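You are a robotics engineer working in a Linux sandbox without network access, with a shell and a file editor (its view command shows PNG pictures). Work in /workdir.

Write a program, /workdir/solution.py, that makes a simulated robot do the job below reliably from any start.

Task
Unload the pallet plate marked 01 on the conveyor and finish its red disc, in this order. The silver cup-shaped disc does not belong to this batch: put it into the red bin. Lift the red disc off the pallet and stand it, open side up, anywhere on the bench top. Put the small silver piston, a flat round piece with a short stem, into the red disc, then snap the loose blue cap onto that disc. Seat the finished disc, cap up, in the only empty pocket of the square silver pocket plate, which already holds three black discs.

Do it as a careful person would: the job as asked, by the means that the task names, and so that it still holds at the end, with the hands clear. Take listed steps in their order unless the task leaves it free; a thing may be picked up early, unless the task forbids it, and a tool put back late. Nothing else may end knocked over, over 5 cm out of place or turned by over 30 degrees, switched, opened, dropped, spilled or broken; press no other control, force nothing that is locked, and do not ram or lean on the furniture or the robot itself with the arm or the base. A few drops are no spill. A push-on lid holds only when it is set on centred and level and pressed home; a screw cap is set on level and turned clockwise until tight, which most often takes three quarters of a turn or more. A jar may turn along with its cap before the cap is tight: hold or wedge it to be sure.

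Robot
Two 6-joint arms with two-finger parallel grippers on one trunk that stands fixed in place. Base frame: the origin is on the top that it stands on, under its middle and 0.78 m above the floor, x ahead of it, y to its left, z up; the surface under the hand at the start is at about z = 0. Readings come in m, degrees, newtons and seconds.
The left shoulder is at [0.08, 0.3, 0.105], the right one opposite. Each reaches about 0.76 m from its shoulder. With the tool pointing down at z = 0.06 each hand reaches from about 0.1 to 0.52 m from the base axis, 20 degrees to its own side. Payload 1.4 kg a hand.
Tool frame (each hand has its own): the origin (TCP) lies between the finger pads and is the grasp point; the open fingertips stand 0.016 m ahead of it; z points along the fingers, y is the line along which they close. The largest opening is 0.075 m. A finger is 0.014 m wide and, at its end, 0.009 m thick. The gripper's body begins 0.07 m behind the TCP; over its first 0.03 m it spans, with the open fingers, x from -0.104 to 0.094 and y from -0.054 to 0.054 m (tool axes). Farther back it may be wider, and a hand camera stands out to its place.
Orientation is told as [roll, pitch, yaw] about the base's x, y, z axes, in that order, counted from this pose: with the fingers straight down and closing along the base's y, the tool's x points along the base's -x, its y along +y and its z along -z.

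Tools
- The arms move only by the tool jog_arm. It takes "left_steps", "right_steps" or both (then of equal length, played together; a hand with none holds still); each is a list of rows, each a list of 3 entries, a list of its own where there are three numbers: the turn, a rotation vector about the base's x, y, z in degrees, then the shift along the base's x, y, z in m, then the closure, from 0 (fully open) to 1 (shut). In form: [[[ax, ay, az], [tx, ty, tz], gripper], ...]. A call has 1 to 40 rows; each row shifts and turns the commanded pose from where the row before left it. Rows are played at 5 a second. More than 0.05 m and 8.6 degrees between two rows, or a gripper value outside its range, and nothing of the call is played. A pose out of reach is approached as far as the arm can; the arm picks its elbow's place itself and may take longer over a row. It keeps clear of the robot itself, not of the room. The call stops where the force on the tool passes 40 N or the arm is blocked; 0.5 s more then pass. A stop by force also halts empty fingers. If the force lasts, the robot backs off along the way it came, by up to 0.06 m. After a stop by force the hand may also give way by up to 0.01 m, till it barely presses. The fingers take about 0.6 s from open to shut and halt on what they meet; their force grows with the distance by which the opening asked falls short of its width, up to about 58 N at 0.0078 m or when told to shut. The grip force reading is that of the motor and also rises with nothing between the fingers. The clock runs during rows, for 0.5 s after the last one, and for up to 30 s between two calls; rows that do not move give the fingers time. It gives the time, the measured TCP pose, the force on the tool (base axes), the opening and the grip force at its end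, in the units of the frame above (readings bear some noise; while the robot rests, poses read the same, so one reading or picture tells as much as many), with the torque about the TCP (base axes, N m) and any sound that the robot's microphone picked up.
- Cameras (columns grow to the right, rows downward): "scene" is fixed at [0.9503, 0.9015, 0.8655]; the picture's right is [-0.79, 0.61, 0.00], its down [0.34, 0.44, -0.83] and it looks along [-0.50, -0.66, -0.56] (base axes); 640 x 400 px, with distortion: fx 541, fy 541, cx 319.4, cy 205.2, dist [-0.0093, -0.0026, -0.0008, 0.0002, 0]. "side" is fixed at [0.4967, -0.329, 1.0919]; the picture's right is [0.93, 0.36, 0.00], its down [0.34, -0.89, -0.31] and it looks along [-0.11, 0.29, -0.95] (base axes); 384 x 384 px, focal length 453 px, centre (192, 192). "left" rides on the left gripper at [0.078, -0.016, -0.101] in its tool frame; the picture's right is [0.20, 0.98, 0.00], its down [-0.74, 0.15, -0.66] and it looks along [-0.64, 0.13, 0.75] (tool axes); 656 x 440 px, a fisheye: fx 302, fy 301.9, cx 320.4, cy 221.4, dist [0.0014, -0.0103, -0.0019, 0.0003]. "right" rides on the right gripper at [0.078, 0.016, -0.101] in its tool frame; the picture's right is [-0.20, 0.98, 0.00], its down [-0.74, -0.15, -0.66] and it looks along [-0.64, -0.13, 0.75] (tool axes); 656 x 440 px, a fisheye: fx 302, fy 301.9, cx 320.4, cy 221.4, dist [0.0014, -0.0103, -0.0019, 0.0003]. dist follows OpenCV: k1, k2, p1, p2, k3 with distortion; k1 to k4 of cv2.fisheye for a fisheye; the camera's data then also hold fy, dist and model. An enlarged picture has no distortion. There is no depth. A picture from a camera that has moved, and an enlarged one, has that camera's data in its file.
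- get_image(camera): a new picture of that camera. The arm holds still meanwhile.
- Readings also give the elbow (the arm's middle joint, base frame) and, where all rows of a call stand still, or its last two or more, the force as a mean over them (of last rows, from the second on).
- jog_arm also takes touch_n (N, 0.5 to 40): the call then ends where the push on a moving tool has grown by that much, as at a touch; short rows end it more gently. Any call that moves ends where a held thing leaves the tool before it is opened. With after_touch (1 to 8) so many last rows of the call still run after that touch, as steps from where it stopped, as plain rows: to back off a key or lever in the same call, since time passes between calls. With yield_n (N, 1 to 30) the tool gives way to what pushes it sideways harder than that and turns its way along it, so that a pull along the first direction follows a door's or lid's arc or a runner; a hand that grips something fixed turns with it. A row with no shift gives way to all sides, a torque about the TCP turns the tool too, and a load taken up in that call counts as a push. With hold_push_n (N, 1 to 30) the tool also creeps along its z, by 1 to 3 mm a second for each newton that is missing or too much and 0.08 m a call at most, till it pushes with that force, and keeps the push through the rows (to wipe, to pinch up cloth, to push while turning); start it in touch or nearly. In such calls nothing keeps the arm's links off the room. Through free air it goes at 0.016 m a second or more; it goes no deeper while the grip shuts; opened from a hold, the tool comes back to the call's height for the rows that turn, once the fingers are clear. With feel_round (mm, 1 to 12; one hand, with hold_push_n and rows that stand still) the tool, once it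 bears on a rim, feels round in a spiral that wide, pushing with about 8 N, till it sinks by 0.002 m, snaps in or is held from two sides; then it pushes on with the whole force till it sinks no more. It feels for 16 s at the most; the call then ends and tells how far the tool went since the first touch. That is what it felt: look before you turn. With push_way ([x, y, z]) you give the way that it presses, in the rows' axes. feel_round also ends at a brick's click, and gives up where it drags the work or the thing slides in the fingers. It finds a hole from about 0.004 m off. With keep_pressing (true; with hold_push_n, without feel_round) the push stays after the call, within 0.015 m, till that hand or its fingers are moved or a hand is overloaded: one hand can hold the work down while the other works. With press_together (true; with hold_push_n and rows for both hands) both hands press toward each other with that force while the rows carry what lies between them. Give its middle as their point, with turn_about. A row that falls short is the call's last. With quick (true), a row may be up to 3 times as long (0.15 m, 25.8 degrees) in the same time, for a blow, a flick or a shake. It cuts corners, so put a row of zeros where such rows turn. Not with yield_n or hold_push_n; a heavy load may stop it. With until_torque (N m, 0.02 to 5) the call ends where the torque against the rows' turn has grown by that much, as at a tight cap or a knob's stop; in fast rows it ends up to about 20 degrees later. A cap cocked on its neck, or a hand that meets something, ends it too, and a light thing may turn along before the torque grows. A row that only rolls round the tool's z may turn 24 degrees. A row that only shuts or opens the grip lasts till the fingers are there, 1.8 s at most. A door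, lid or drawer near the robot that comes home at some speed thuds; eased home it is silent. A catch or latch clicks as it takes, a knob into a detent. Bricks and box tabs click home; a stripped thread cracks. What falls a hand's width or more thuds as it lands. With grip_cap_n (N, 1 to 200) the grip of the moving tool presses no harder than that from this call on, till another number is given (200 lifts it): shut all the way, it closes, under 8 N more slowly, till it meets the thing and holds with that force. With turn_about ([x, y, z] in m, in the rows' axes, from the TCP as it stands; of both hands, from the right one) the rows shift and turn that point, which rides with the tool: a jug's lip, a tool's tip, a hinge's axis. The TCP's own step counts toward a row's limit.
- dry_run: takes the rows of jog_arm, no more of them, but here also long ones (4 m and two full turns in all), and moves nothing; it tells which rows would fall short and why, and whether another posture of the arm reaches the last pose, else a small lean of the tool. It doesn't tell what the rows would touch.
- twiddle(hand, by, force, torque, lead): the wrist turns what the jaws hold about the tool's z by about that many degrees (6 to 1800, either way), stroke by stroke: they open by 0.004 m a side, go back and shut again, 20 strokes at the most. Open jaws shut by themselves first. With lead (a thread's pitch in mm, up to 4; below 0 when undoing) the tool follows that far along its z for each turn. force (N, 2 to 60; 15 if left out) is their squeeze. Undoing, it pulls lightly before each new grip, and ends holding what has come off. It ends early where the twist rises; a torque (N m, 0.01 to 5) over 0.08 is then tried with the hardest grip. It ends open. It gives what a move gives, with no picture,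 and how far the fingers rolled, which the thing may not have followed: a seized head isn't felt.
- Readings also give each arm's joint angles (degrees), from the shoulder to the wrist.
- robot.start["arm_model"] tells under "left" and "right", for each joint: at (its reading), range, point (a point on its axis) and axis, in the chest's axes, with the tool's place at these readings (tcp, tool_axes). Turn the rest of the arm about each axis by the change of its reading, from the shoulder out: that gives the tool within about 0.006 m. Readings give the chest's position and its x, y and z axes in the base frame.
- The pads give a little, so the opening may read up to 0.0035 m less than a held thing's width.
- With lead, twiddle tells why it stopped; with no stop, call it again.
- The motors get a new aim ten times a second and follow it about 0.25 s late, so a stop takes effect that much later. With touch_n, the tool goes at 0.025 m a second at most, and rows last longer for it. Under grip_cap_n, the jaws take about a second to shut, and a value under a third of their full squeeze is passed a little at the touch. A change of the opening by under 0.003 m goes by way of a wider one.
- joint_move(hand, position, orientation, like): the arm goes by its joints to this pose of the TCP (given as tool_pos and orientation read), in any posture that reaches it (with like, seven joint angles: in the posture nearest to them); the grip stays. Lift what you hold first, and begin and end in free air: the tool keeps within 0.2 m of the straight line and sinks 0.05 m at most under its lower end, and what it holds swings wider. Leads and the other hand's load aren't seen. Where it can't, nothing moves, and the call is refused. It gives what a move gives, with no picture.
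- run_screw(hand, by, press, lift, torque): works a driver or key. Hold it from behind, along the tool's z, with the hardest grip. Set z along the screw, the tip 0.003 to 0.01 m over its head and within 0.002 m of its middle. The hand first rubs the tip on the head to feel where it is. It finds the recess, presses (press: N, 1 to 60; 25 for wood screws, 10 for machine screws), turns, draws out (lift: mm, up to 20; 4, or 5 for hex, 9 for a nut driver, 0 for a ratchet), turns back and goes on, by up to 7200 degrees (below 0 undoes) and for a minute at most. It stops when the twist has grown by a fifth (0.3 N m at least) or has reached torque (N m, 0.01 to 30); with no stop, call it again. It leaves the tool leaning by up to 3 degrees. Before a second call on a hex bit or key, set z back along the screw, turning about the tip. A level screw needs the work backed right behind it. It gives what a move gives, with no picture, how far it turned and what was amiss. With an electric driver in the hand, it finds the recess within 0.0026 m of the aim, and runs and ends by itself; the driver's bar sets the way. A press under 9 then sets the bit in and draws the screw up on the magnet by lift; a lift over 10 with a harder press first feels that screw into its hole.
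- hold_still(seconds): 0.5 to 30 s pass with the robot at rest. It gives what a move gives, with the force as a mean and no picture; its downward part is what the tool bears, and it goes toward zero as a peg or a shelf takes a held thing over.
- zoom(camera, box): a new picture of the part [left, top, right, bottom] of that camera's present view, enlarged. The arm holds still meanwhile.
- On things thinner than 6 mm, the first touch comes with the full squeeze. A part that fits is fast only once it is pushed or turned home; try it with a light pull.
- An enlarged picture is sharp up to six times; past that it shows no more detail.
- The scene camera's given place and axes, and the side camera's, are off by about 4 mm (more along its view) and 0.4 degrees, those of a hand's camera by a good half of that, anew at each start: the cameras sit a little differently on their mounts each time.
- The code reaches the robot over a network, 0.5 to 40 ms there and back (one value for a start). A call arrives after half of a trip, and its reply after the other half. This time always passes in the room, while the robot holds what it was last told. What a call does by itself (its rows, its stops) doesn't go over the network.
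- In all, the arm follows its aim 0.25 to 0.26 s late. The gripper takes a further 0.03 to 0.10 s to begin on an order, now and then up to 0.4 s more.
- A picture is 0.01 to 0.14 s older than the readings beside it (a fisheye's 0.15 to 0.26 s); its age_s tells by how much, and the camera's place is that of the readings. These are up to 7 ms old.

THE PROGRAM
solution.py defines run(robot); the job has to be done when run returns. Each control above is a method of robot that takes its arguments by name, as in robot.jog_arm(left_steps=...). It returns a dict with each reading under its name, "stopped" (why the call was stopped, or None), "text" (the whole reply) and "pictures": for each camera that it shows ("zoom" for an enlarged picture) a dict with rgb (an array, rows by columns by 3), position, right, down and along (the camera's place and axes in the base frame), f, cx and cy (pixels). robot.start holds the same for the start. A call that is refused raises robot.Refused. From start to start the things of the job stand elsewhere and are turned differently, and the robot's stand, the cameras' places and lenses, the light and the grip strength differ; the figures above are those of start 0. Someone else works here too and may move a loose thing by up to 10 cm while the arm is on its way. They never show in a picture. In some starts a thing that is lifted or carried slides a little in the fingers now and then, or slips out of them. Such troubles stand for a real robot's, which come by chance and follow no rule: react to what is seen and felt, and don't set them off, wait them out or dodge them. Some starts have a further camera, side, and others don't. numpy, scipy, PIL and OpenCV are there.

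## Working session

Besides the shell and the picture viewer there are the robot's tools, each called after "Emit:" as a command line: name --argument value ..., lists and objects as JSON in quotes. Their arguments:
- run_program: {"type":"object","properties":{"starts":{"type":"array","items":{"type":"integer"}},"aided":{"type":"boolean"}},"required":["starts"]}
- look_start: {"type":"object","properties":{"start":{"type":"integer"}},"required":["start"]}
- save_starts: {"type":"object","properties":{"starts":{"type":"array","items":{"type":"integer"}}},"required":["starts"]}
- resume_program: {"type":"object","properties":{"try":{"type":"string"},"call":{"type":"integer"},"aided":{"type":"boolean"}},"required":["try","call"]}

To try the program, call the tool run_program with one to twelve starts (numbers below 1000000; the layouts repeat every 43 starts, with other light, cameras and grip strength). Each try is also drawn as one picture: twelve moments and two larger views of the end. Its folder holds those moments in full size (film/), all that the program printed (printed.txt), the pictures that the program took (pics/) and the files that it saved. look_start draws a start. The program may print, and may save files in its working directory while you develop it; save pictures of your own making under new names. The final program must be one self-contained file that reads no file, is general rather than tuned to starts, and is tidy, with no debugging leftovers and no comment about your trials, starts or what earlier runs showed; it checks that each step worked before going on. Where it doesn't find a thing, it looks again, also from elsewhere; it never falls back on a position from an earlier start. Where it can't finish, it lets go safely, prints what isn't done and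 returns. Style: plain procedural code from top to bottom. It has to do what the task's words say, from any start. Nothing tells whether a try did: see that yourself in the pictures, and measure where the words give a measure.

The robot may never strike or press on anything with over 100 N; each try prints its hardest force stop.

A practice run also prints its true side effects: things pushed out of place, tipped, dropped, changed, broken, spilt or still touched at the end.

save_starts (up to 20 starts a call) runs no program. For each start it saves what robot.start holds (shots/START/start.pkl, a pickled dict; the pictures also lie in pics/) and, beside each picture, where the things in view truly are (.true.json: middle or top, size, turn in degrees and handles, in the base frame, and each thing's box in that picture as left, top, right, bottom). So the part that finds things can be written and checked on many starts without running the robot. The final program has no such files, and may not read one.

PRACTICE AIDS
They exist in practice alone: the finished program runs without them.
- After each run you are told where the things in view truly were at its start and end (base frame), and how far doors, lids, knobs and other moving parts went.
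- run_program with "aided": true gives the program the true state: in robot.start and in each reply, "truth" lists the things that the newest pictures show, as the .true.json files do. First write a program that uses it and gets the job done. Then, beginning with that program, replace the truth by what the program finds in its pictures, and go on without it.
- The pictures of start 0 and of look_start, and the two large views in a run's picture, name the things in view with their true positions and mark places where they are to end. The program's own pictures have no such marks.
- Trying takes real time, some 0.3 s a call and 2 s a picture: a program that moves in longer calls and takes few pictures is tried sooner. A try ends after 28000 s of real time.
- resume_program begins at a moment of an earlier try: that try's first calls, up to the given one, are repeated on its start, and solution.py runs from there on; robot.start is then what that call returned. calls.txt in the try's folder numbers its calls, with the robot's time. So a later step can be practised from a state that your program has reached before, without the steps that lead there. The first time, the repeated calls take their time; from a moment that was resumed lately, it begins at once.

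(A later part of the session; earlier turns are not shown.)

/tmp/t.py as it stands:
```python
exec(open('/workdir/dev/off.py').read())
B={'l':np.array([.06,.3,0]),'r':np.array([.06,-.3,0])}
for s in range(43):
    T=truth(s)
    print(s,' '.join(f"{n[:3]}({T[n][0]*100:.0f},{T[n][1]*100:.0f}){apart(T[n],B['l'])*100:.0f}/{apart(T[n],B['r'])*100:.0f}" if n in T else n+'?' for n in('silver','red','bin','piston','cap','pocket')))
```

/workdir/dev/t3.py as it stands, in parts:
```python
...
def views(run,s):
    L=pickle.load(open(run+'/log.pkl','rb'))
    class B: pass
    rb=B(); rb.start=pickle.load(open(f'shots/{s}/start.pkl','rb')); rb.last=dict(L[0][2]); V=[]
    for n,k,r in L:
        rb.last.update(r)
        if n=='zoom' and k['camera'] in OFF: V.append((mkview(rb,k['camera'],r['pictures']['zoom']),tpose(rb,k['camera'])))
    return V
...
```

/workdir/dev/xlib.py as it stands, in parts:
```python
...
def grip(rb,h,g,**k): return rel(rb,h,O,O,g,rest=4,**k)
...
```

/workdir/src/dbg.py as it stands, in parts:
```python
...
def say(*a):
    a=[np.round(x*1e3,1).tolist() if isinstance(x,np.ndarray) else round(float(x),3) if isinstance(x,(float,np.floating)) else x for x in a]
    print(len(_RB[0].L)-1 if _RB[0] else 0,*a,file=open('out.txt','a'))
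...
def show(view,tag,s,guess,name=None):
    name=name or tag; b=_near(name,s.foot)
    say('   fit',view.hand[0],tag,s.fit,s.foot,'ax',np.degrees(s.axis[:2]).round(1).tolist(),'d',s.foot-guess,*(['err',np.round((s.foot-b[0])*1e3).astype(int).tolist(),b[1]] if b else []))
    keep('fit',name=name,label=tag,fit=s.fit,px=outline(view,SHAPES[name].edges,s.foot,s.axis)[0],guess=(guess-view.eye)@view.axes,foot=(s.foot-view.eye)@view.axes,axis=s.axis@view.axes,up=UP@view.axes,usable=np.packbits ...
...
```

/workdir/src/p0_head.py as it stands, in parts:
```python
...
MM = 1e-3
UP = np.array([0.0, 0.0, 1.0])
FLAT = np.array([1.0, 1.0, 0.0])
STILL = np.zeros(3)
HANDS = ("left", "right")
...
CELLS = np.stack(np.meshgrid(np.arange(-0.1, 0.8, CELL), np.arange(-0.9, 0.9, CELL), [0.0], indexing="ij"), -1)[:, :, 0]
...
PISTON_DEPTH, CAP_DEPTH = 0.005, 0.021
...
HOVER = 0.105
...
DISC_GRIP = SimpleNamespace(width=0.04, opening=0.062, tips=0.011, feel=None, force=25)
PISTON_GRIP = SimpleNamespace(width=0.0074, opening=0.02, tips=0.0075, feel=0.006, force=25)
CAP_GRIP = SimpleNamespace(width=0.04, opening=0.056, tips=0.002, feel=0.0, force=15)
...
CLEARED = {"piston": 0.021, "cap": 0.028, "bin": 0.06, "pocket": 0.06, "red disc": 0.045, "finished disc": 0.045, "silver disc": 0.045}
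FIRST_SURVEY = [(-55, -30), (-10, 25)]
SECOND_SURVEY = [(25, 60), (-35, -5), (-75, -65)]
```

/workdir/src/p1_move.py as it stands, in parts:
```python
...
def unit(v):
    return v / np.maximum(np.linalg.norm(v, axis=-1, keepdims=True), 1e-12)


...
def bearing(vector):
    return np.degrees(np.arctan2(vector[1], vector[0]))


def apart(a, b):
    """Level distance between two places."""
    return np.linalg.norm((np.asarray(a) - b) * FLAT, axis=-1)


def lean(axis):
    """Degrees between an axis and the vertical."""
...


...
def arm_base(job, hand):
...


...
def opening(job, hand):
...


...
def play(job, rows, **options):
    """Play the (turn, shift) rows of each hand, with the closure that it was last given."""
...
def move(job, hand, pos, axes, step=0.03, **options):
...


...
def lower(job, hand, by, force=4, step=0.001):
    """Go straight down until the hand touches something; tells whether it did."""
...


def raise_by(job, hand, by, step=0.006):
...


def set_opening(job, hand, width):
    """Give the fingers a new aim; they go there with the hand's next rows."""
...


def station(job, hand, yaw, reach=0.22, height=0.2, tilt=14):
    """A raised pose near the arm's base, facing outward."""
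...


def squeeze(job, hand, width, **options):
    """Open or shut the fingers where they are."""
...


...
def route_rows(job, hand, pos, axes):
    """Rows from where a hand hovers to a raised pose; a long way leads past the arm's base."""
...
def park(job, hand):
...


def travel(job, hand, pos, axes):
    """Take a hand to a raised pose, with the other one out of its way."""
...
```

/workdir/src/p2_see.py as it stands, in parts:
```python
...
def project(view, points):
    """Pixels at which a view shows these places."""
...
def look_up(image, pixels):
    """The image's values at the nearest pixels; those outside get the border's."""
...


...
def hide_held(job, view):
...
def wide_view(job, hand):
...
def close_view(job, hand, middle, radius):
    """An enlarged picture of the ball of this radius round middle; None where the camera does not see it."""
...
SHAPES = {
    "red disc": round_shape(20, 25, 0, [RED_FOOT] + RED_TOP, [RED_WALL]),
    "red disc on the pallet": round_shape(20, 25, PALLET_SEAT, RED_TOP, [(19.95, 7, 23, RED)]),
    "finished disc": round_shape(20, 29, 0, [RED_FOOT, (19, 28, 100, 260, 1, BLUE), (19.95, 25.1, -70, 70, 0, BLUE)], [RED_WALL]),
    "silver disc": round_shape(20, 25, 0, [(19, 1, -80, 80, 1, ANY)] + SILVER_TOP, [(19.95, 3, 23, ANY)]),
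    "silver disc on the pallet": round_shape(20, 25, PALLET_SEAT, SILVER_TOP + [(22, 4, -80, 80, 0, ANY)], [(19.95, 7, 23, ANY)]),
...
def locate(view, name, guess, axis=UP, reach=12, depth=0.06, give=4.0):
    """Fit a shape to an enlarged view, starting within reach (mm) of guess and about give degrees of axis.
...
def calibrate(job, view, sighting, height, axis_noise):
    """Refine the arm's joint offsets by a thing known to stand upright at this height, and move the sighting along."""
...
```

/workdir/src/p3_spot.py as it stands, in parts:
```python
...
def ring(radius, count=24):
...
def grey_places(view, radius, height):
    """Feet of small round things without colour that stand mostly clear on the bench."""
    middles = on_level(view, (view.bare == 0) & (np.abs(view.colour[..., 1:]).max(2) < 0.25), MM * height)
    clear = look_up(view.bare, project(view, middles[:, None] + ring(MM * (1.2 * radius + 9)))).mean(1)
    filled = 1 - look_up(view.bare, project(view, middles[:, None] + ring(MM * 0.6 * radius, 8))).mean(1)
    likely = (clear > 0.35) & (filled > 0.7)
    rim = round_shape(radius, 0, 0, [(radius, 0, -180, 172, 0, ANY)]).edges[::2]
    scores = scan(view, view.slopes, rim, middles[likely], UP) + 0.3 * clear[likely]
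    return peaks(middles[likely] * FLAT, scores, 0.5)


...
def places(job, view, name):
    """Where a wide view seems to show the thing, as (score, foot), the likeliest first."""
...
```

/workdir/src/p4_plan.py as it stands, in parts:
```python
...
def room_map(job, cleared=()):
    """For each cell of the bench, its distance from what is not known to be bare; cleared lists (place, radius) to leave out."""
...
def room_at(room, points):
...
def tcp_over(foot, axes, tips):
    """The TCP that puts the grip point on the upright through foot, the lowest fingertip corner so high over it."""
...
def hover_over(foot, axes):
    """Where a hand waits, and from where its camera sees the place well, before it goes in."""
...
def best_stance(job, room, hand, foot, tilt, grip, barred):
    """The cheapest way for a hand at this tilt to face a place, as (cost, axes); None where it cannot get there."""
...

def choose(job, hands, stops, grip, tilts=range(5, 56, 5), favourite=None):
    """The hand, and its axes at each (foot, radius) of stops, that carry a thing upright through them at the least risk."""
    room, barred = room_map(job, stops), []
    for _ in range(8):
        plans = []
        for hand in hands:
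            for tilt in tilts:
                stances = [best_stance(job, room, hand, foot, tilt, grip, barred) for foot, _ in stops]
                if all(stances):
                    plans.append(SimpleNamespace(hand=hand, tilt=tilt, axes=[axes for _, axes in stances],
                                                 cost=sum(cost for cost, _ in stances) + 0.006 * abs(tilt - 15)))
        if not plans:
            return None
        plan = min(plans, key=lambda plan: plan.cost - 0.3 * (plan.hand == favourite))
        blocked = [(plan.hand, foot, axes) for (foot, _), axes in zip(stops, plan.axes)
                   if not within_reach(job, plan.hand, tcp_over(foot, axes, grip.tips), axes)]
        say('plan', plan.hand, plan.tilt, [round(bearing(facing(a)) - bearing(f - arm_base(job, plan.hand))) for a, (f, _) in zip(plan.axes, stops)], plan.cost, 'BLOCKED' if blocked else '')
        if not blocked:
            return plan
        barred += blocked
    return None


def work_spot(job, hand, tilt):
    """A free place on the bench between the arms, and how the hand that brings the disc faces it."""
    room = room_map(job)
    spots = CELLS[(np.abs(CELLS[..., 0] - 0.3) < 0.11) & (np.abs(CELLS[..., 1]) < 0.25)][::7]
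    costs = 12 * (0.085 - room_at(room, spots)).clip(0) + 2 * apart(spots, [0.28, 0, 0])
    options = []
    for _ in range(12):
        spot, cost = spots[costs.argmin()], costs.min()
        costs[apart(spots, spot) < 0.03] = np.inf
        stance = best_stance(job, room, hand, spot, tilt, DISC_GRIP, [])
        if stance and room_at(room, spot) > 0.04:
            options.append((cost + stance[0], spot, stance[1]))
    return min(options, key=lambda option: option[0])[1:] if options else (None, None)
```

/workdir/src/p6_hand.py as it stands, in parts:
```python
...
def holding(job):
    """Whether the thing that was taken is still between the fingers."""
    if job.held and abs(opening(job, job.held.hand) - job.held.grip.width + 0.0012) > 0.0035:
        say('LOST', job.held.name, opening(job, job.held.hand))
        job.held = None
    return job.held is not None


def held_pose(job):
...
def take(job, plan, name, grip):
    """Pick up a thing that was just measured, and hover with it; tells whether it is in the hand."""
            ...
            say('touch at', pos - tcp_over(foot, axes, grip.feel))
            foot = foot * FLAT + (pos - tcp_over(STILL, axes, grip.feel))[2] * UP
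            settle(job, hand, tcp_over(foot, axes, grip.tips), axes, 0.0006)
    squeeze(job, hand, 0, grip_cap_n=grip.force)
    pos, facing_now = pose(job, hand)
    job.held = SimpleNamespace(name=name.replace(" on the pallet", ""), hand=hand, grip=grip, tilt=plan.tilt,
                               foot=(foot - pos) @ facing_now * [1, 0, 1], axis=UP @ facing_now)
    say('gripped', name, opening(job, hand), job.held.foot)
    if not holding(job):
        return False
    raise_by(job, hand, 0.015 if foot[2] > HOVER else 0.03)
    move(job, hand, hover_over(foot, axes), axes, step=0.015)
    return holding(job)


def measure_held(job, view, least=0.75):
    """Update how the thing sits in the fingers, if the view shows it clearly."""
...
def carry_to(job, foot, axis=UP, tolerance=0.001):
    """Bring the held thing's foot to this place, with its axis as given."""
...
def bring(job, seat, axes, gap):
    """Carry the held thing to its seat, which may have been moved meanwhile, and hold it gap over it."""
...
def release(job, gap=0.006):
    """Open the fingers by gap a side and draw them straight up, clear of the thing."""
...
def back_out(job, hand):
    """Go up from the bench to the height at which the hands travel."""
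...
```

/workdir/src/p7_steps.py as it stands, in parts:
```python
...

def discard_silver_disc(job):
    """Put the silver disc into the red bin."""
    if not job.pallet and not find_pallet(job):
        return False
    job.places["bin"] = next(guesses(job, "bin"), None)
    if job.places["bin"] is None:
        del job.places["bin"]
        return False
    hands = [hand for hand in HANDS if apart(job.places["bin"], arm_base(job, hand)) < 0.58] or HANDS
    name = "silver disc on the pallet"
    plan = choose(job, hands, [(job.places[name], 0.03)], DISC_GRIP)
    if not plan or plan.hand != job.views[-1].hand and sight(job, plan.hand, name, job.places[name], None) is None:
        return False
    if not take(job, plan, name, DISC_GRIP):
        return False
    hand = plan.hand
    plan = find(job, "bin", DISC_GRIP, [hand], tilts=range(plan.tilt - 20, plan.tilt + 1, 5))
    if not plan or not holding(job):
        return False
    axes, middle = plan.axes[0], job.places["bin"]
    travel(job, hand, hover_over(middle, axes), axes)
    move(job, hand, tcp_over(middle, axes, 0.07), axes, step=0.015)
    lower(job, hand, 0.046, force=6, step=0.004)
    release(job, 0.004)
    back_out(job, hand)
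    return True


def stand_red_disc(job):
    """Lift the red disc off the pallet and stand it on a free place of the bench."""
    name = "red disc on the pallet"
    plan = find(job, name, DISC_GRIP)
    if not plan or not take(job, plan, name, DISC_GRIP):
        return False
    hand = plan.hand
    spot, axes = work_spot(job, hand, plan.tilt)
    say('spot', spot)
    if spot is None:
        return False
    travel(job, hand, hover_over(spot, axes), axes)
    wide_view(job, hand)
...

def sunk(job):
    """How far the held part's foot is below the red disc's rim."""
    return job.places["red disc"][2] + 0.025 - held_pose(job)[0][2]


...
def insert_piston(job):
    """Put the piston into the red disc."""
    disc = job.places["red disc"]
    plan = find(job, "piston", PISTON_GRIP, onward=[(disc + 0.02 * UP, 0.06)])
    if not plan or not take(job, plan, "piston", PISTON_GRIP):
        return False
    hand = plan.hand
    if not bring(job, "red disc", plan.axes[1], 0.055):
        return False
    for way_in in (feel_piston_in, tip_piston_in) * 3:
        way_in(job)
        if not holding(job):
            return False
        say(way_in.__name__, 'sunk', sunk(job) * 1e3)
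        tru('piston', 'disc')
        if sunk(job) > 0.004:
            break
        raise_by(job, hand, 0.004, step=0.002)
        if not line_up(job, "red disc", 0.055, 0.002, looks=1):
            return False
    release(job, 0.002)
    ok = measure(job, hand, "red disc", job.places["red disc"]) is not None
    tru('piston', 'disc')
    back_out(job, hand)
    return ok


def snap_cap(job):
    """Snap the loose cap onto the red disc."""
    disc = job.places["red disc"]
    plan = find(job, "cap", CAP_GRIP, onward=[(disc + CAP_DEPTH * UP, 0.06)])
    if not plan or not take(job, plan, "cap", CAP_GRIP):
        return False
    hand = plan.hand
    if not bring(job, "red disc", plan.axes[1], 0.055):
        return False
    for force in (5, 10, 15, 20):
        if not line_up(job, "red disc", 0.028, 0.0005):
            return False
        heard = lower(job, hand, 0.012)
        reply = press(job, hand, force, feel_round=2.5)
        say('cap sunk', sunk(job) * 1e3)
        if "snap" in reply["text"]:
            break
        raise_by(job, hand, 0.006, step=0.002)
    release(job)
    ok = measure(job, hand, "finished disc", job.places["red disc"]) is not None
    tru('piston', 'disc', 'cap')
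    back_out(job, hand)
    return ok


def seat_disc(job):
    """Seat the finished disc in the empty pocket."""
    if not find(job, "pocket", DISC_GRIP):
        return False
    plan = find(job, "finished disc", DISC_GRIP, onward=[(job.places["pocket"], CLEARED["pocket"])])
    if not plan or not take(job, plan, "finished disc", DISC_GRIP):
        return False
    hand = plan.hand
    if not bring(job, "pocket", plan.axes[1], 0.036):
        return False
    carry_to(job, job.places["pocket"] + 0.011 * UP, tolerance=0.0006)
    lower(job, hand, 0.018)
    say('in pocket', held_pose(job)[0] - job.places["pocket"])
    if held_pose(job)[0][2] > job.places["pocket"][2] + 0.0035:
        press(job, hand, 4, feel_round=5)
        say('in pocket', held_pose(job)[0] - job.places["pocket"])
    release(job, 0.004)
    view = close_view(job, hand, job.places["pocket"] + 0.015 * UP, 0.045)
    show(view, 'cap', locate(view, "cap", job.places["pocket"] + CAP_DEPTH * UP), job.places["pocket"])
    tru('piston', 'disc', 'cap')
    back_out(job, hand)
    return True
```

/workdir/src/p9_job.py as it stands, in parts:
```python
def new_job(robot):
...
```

```bash
cd /workdir; cat > src/p5_find.py <<'E'


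# ------------------------------------------------------------------ finding

def measure(job, hand, name, guess, reach=12, depth=0.06):
    """The foot of a thing that stands upright near guess, from an enlarged picture; None where it does not."""
    shape = SHAPES[name]
    view = close_view(job, hand, guess + MM * shape.height / 2 * UP, MM * (shape.radius + reach + 12))
    return view and measure_in(job, view, name, guess, reach, depth)


def measure_in(job, view, name, guess, reach=12, depth=0.06):
    shape = SHAPES[name]
    if job.held and job.held.hand == view.hand:
        hide_held(job, view)
    sighting = locate(view, name, guess, reach=reach, depth=depth)
    sight_line = sighting.foot - view.eye
    if 0.4 < sighting.fit < 0.9:
        slope = np.clip((shape.level - sighting.foot[2]) / apart(sight_line, STILL), -0.12, 0.12)
        again = locate(view, name, sighting.foot, unit(UP + slope * unit(sight_line * FLAT)), reach=4, depth=0.03)
        sighting = max(sighting, again, key=lambda one: one.fit)
    show(view, name, sighting, guess)
    height = view.eye[2] + (sighting.foot - view.eye) @ sighting.axis
    if (sighting.fit < LEAST_FIT.get(name, 0.72) or lean(sighting.axis) > 9
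            or abs(height - shape.level) > 0.009 + 0.035 * np.linalg.norm(sight_line)):
        return None
    calibrate(job, view, sighting, shape.level, 2.0 if name in ("piston", "pocket") else 0.7)
    job.places[name] = sighting.foot
    say('     ->', sighting.foot, 'offset', job.offset[view.hand].round(1).tolist())
    return sighting.foot


def confirm(job, view, name, near=None):
    """Measure what the wide view just taken seems to show, if so asked only near a place; tells whether it is the thing."""
    seen = places(job, view, name)
    if near is not None:
        seen = sorted(((score - 2 * apart(place, near), place) for score, place in seen if apart(place, near) < 0.16),
                      key=lambda entry: -entry[0])
    say('confirm', view.hand, name, near, [(round(float(s), 2), (1e3 * p).round().tolist()) for s, p in seen])
    for _, place in seen[:2]:
        if name == "bin":
            job.places[name] = place
            return True
        if measure(job, view.hand, name, place, reach=8, depth=0.12) is not None:
            return True
    return False


def search(job, names, least=0):
    """Sweep both hand cameras over the bench, at least so many times, until they have shown all these things."""
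    for hand in HANDS:
        back_out(job, hand)
        set_opening(job, hand, 0)
    for name in names:
        job.places.pop(name, None)
    for count, bearings in enumerate(SWEEPS, 1):
        play(job, {hand: route_rows(job, hand, *station(job, hand, yaw)) for hand, yaw in zip(HANDS, bearings)})
        for hand in HANDS:
            view = wide_view(job, hand)
            for name in names:
                if name not in job.places:
                    confirm(job, view, name)
        if count >= least and all(name in job.places for name in names):
            return True
    return False


def sight(job, hand, name, axes):
    """Hover over a thing's last place, take a fresh look round, and measure the thing if it is anywhere near."""
    guess = job.places[name]
    if guess[2] > HOVER:
        arm = guess - arm_base(job, hand)
        travel(job, hand, *station(job, hand, bearing(arm), min(0.44, apart(arm, STILL) - 0.1), 0.29, 43))
    else:
        travel(job, hand, hover_over(guess, axes), axes)
    view = wide_view(job, hand)
    if name == "silver disc on the pallet" and not confirm(job, view, "red disc on the pallet", job.places["red disc on the pallet"]):
        return False
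    return confirm(job, view, name, guess)


def find(job, name, grip, hands=HANDS, onward=(), tilts=ALL_TILTS):
    """Find and measure a thing with the hand that suits it best; returns that hand's plan, or None."""
    radius, looked = CLEARED.get(name, 0.03), None
    for _ in range(6):
        if name not in job.places and not search(job, [name]):
            return None
        plan = choose(job, hands, [(job.places[name], radius + 0.015 * (looked is None)), *onward], grip, tilts, looked)
        if not plan or plan.hand == looked:
            return plan
        looked = plan.hand
        if not sight(job, looked, name, plan.axes[0]):
            del job.places[name]
            looked = None
    return None


def find_pallet(job):
    """Measure both discs on the pallet; they also tell where the pallet and the conveyor are in the way."""
    plan = find(job, "red disc on the pallet", DISC_GRIP)
    if not plan or not confirm(job, job.views[-1], "silver disc on the pallet"):
        return False
    red, silver = job.places["red disc on the pallet"], job.places["silver disc on the pallet"]
    left = unit((red - silver) * FLAT) * np.sign(red[1] - silver[1])
    job.pallet = SimpleNamespace(origin=(red + silver) / 2 * FLAT, axes=np.c_[np.cross(left, UP), left, UP])
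    return True
E
python - <<'E'
import re
def sub(f,a,b):
    s=open(f).read(); assert s.count(a)==1,(f,a,s.count(a)); open(f,'w').write(s.replace(a,b))
sub('src/p0_head.py','''FIRST_SURVEY = [(-55, -30), (-10, 25)]
SECOND_SURVEY = [(25, 60), (-35, -5), (-75, -65)]''','''LEAST_FIT = {"piston": 0.6, "pocket": 0.6}
ALL_TILTS = range(5, 56, 5)
# Bearings of the left and the right hand, for each look round.
SWEEPS = [(-55, -30), (-10, 25), (25, 60), (-35, -5), (-80, -65), (55, 85)]''')
sub('src/p3_spot.py','''    likely = (clear > 0.35) & (filled > 0.7)
''','''    shades = look_up(view.colour, project(view, middles[:, None] + ring(MM * 0.7 * radius, 8)))
    likely = (clear > 0.35) & (filled > 0.7) & (np.median(shades[..., 0], 1) > -0.8) & (np.abs(shades[..., 1:]).max((1, 2)) < 0.35)
''')
sub('src/p4_plan.py','tilts=range(5, 56, 5), favourite','tilts=ALL_TILTS, favourite')
s=open('src/p4_plan.py').read(); s=s[:s.index('def work_spot')]+'''def strain(job, hand, place):
    """How far a place is outside the ring in which a hand works well with its fingers nearly upright."""
    distance = apart(place, arm_base(job, hand))
    return np.maximum(distance - 0.4, 0.24 - distance).clip(0)


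def work_spot(job, hand, tilt, partners):
    """A free place on the bench from which one hand also gets to each of partners, and how this hand faces it."""
    room = room_map(job)
    spots = CELLS[(np.abs(CELLS[..., 0] - 0.3) < 0.14) & (np.abs(CELLS[..., 1]) < 0.45)][::7]
    costs = 15 * (0.08 - room_at(room, spots)).clip(0) + 0.7 * apart(spots, [0.28, 0, 0])
    for name in partners:
        if name in job.places:
            costs += 4 * np.min([strain(job, who, spots) + strain(job, who, job.places[name]) for who in HANDS], 0)
    options = []
    for _ in range(16):
        spot, cost = spots[costs.argmin()], costs.min()
        costs[apart(spots, spot) < 0.03] = np.inf
        stance = best_stance(job, room, hand, spot, tilt, DISC_GRIP, [])
        if stance and room_at(room, spot) > 0.04:
            options.append((cost + stance[0], spot, stance[1]))
    return min(options, key=lambda option: option[0])[1:] if options else (None, None)
'''
open('src/p4_plan.py','w').write(s)
s=open('src/p6_hand.py').read(); s+='''

def put_down(job, partners):
    """Stand the held thing on a free place of the bench, handy for partners; tells whether it stands there."""
    hand, name = job.held.hand, job.held.name
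    back_out(job, hand)
    for look in (True, False):
        spot, axes = work_spot(job, hand, job.held.tilt, partners)
        say('spot', spot)
        if spot is None:
            return False
        travel(job, hand, hover_over(spot, axes), axes)
        if not holding(job):
            return False
        if look:
            wide_view(job, hand)
    measure_held(job, close_view(job, hand, held_pose(job)[0] + 0.01 * UP, 0.04))
    carry_to(job, spot + 0.012 * UP, tolerance=0.003)
    lower(job, hand, 0.024)
    say('set down', held_pose(job)[0])
    release(job)
    standing = measure(job, hand, name, spot) is not None
    back_out(job, hand)
    return standing


def fetch(job, name, grip, seat, height, tilts=ALL_TILTS):
    """Pick up a thing so that it can go on to seat, by way of a free place where it must; returns the axes for there."""
    for _ in range(2):
        plan = find(job, name, grip, onward=[(job.places[seat] + height * UP, CLEARED[seat] + 0.015)], tilts=tilts)
        if plan and plan.cost < MOST_RISK:
            return plan.axes[1] if take(job, plan, name, grip) else None
        plan = name in job.places and find(job, name, grip)
        if not plan or not take(job, plan, name, grip) or not put_down(job, [seat]):
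            return None
    return None
'''
open('src/p6_hand.py','w').write(s)
sub('src/p0_head.py','ALL_TILTS = range(5, 56, 5)','ALL_TILTS, SMALL_TILTS = range(5, 56, 5), range(5, 26, 5)\nMOST_RISK = 1.5')
sub('src/p6_hand.py','''        say('LOST', job.held.name, opening(job, job.held.hand))
''','''        say('LOST', job.held.name, opening(job, job.held.hand))
        job.places.pop(job.held.name, None)
''')
sub('src/p6_hand.py','''    if not holding(job):
        return False
    raise_by(job, hand, 0.015 if foot[2] > HOVER else 0.03)
    move(job, hand, hover_over(foot, axes), axes, step=0.015)
    return holding(job)''','''    if abs(opening(job, hand) - grip.width + 0.0012) > 0.0035:
        job.held = None
        squeeze(job, hand, grip.opening)
    else:
        del job.places[name]
    raise_by(job, hand, 0.015 if foot[2] > HOVER else 0.03)
    move(job, hand, hover_over(foot, axes), axes, step=0.015)
    return holding(job)''')
s=open('src/p7_steps.py').read()
a=s.index('def discard_silver_disc'); b=s.index('def sunk')
s=s[:a]+'''def discard_silver_disc(job):
    """put the silver disc into the red bin"""
    if not job.pallet and not find_pallet(job) or "bin" not in job.places and not search(job, ["bin"]):
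        return False
    hands = [hand for hand in HANDS if apart(job.places["bin"], arm_base(job, hand)) < 0.55] or HANDS
    name = "silver disc on the pallet" if "silver disc on the pallet" in job.places else "silver disc"
    plan = find(job, name, DISC_GRIP, hands)
    if not plan or not take(job, plan, name, DISC_GRIP):
        return False
    hand = plan.hand
    plan = find(job, "bin", DISC_GRIP, [hand], tilts=range(plan.tilt - 20, plan.tilt + 1, 5))
    if not plan or not holding(job):
        return False
    axes = plan.axes[0]
    for _ in range(3):
        middle = job.places["bin"]
        travel(job, hand, hover_over(middle, axes), axes)
        move(job, hand, tcp_over(middle, axes, 0.07), axes, step=0.015)
        if confirm(job, wide_view(job, hand), "bin", middle) and apart(job.places["bin"], middle) < 0.02:
            break
    else:
        return False
    if not holding(job):
        return False
    lower(job, hand, 0.046, force=6, step=0.004)
    release(job, 0.004)
    back_out(job, hand)
    return True


def stand_red_disc(job):
    """stand the red disc on the bench"""
    name = "red disc on the pallet" if "red disc on the pallet" in job.places else "red disc"
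    plan = find(job, name, DISC_GRIP)
    if plan and name == "red disc":
        return True
    return plan and take(job, plan, name, DISC_GRIP) and put_down(job, ["piston", "cap", "pocket"])


'''+s[b:]
open('src/p7_steps.py','w').write(s)
sub('src/p7_steps.py','''    """Put the piston into the red disc."""
    disc = job.places["red disc"]
    plan = find(job, "piston", PISTON_GRIP, onward=[(disc + 0.02 * UP, 0.06)])
    if not plan or not take(job, plan, "piston", PISTON_GRIP):
        return False
    hand = plan.hand
    if not bring(job, "red disc", plan.axes[1], 0.055):
        return False
''','''    """put the piston into the red disc"""
    if "red disc" not in job.places and not search(job, ["red disc"]):
        return False
    axes = fetch(job, "piston", PISTON_GRIP, "red disc", 0.02, SMALL_TILTS)
    if axes is None or not bring(job, "red disc", axes, 0.055):
        return False
    hand = job.held.hand
''')
sub('src/p7_steps.py','''    """Snap the loose cap onto the red disc."""
    disc = job.places["red disc"]
    plan = find(job, "cap", CAP_GRIP, onward=[(disc + CAP_DEPTH * UP, 0.06)])
    if not plan or not take(job, plan, "cap", CAP_GRIP):
        return False
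    hand = plan.hand
    if not bring(job, "red disc", plan.axes[1], 0.055):
        return False
''','''    """snap the loose cap onto the red disc"""
    if "red disc" not in job.places and not search(job, ["red disc"]):
        return False
    axes = fetch(job, "cap", CAP_GRIP, "red disc", CAP_DEPTH, SMALL_TILTS)
    if axes is None or not bring(job, "red disc", axes, 0.055):
        return False
    hand = job.held.hand
''')
sub('src/p7_steps.py','''    """Seat the finished disc in the empty pocket."""
    if not find(job, "pocket", DISC_GRIP):
        return False
    plan = find(job, "finished disc", DISC_GRIP, onward=[(job.places["pocket"], CLEARED["pocket"])])
    if not plan or not take(job, plan, "finished disc", DISC_GRIP):
        return False
    hand = plan.hand
    if not bring(job, "pocket", plan.axes[1], 0.036):
        return False
''','''    """seat the finished disc in the empty pocket"""
    if not find(job, "pocket", DISC_GRIP):
        return False
    axes = fetch(job, "finished disc", DISC_GRIP, "pocket", 0)
    if axes is None or not bring(job, "pocket", axes, 0.036):
        return False
    hand = job.held.hand
''')
s=open('src/p9_job.py').read(); s=s[:s.index('def run')]+'''def free_hands(job):
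    """Set down what is still held, and lift both hands clear."""
    if holding(job):
        put_down(job, ["red disc"])
    if holding(job):
        lower(job, job.held.hand, held_pose(job)[0][2] + 0.01, step=0.004)
        release(job)
    for hand in HANDS:
        back_out(job, hand)


def run(robot):
    job = new_job(robot)
    search(job, ["red disc on the pallet", "bin", "pocket", "cap", "piston"], least=2)
    steps = [discard_silver_disc, stand_red_disc, insert_piston, snap_cap, seat_disc]
    failures = 0
    while steps and failures < 3:
        say('=====', steps[0].__name__)
        if steps[0](job):
            steps, failures = steps[1:], 0
        else:
            failures += 1
            free_hands(job)
    for hand in HANDS:
        park(job, hand)
    for step in steps:
        print("Not done:", step.__doc__)
'''
open('src/p9_job.py','w').write(s)
E
sh build.sh; python /tmp/t.py >/dev/null
```

```text
(no output)
```

Emit:
run_program --starts '[28,9]' --aided true

```text
start 28: the program ran to its end; ended at 322 s after 199 calls; force stops 0; side effects: none; picture: runs/017_start28/film.png
truly, at the start (base frame, m): disc middle [0.564, -0.015, 0.161], turned 0.0 degrees; rejects bin middle [0.405, -0.27, 0.025], turned 131.0 degrees; disc middle [0.564, 0.111, 0.161], turned 0.0 degrees; work bench top [0.225, 0.4, 0.0], turned 0.0 degrees; piston middle [0.318, 0.094, 0.008], turned 139.0 degrees; silver plate second pocket top [0.347, 0.021, 0.008], turned 0.0 degrees; conveyor stop button middle [0.432, 0.399, 0.06], slid to -0.0 (shut 0.0, open 0.004); emergency stop middle [0.49, 0.399, 0.081], slid to 0.0 (shut 0.0, open 0.008); conveyor start button middle [0.432, 0.438, 0.06], slid to -0.0 (shut 0.0, open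 0.004); belt speed dial middle [0.441, 0.485, 0.064], turned to 0.0 degrees (shut -45.0, open 45.0); parts scale middle [0.588, -0.35, 0.009], turned 0.0 degrees; cap middle [0.25, -0.172, 0.004], turned 0.0 degrees; destination switch middle [0.443, 0.553, 0.064], turned to -45.0 degrees (shut -45.0, open 45.0); disc middle [0.413, -0.045, 0.019], turned 0.0 degrees; disc middle [0.347, -0.045, 0.019], turned 0.0 degrees; main switch middle [0.496, 0.553, 0.064], turned to 90.0 degrees (shut 0.0, open 90.0)
truly, at the end (base frame, m): disc middle [0.399, -0.264, 0.016], turned -22.0 degrees; rejects bin middle [0.405, -0.27, 0.025], turned 131.0 degrees; disc middle [0.317, 0.185, 0.013], turned -8.0 degrees; work bench top [0.225, 0.4, 0.0], turned 0.0 degrees; piston middle [0.317, 0.185, 0.013], turned 146.0 degrees; silver plate second pocket top [0.347, 0.021, 0.008], turned 0.0 degrees; disc tray middle [0.265, 0.55, 0.008], turned 0.0 degrees; conveyor start button middle [0.432, 0.438, 0.06], slid to -0.0 (shut 0.0, open 0.004); conveyor stop button middle [0.432, 0.399, 0.06], slid to -0.0 (shut 0.0, open 0.004); belt speed dial middle [0.441, 0.485, 0.064], turned to 0.0 degrees (shut -45.0, open 45.0); destination switch middle [0.443, 0.553, 0.064], turned to -45.0 degrees (shut -45.0, open 45.0); emergency stop middle [0.49, 0.399, 0.081], slid to 0.0 (shut 0.0, open 0.008); main switch middle [0.496, 0.553, 0.064], turned to 90.0 degrees (shut 0.0, open 90.0); cap middle [0.25, -0.172, 0.004], turned 0.0 degrees; pallet gate middle [0.471, 0.65, 0.135], slid to 0.0 (shut 0.0, open 0.024); parts scale middle [0.588, -0.35, 0.009], turned 0.0 degrees
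truly, parts that move: conveyor stop button slides from 0 (shut) to 4 (open) mm: -0 at the start, -0 to -0 on the way, -0 at the end; emergency stop slides from 0 (shut) to 8 (open) mm: 0 at the start, 0 to 0 on the way, 0 at the end; conveyor start button slides from 0 (shut) to 4 (open) mm: -0 at the start, -0 to -0 on the way, -0 at the end; belt speed dial turns from -45 (shut) to 45 (open) degrees: 0 at the start, 0 to 0 on the way, 0 at the end; destination switch turns from -45 (shut) to 45 (open) degrees: -45 at the start, -45 to -45 on the way, -45 at the end; main switch turns from 0 (shut) to 90 (open) degrees: 90 at the start, 90 to 90 on the way, 90 at the end; parts scale tare button slides from 0 (shut) to 2 (open) mm: -0 at the start, -0 to -0 on the way, -0 at the end; pallet gate slides from 0 (shut) to 24 (open) mm: 0 at the start, 0 to 0 on the way, 0 at the end
Not done: put the piston into the red disc
Not done: snap the loose cap onto the red disc
Not done: seat the finished disc in the empty pocket

start 9: the program ran to its end; ended at 266 s after 170 calls; force stops 0; side effects: piston is still touched; picture: runs/017_start9/film.png
truly, at the start (base frame, m): disc middle [0.564, 0.035, 0.161], turned 0.0 degrees; rejects bin middle [0.216, -0.159, 0.025], turned -134.0 degrees; disc middle [0.564, 0.161, 0.161], turned 0.0 degrees; work bench top [0.225, 0.45, 0.0], turned 0.0 degrees; piston middle [0.256, 0.392, 0.008], turned -75.0 degrees; silver plate second pocket top [0.286, 0.173, 0.008], turned 0.0 degrees; cap middle [0.352, 0.173, 0.031], turned 0.0 degrees; conveyor stop button middle [0.432, 0.449, 0.06], slid to -0.0 (shut 0.0, open 0.004); disc middle [0.352, 0.173, 0.019], turned 0.0 degrees; emergency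 stop middle [0.49, 0.449, 0.081], slid to 0.0 (shut 0.0, open 0.008); conveyor start button middle [0.432, 0.488, 0.06], slid to -0.0 (shut 0.0, open 0.004); pocket plate middle [0.319, 0.14, 0.008], turned 0.0 degrees; parts scale middle [0.588, -0.3, 0.009], turned 0.0 degrees; disc middle [0.352, 0.107, 0.019], turned 0.0 degrees; disc middle [0.286, 0.107, 0.019], turned 0.0 degrees; belt speed dial middle [0.441, 0.535, 0.064], turned to 0.0 degrees (shut -45.0, open 45.0)
truly, at the end (base frame, m): disc middle [0.215, -0.151, 0.016], turned -43.0 degrees; rejects bin middle [0.216, -0.159, 0.025], turned -134.0 degrees; disc middle [0.356, 0.282, 0.013], turned 53.0 degrees; work bench top [0.225, 0.45, 0.0], turned 0.0 degrees; piston middle [0.221, 0.44, 0.184], turned -61.0 degrees; silver plate second pocket top [0.286, 0.173, 0.008], turned 0.0 degrees; conveyor stop button middle [0.432, 0.449, 0.06], slid to -0.0 (shut 0.0, open 0.004); disc tray middle [0.265, 0.6, 0.008], turned 0.0 degrees; conveyor start button middle [0.432, 0.488, 0.06], slid to -0.0 (shut 0.0, open 0.004); belt speed dial middle [0.441, 0.535, 0.064], turned to 0.0 degrees (shut -45.0, open 45.0); emergency stop middle [0.49, 0.449, 0.081], slid to 0.0 (shut 0.0, open 0.008); destination switch middle [0.443, 0.603, 0.064], turned to -45.0 degrees (shut -45.0, open 45.0); cap middle [0.352, 0.173, 0.031], turned 0.0 degrees; disc middle [0.352, 0.173, 0.019], turned 0.0 degrees; main switch middle [0.496, 0.603, 0.064], turned to 90.0 degrees (shut 0.0, open 90.0); pallet gate middle [0.471, 0.7, 0.135], slid to 0.0 (shut 0.0, open 0.024)
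truly, parts that move: conveyor stop button slides from 0 (shut) to 4 (open) mm: -0 at the start, -0 to -0 on the way, -0 at the end; emergency stop slides from 0 (shut) to 8 (open) mm: 0 at the start, 0 to 0 on the way, 0 at the end; conveyor start button slides from 0 (shut) to 4 (open) mm: -0 at the start, -0 to -0 on the way, -0 at the end; belt speed dial turns from -45 (shut) to 45 (open) degrees: 0 at the start, 0 to 0 on the way, 0 at the end; parts scale tare button slides from 0 (shut) to 2 (open) mm: -0 at the start, -0 to -0 on the way, -0 at the end; destination switch turns from -45 (shut) to 45 (open) degrees: -45 at the start, -45 to -45 on the way, -45 at the end; main switch turns from 0 (shut) to 90 (open) degrees: 90 at the start, 90 to 90 on the way, 90 at the end; pallet gate slides from 0 (shut) to 24 (open) mm: 0 at the start, 0 to 0 on the way, 0 at the end
Not done: put the piston into the red disc
Not done: snap the loose cap onto the red disc
Not done: seat the finished disc in the empty pocket
```

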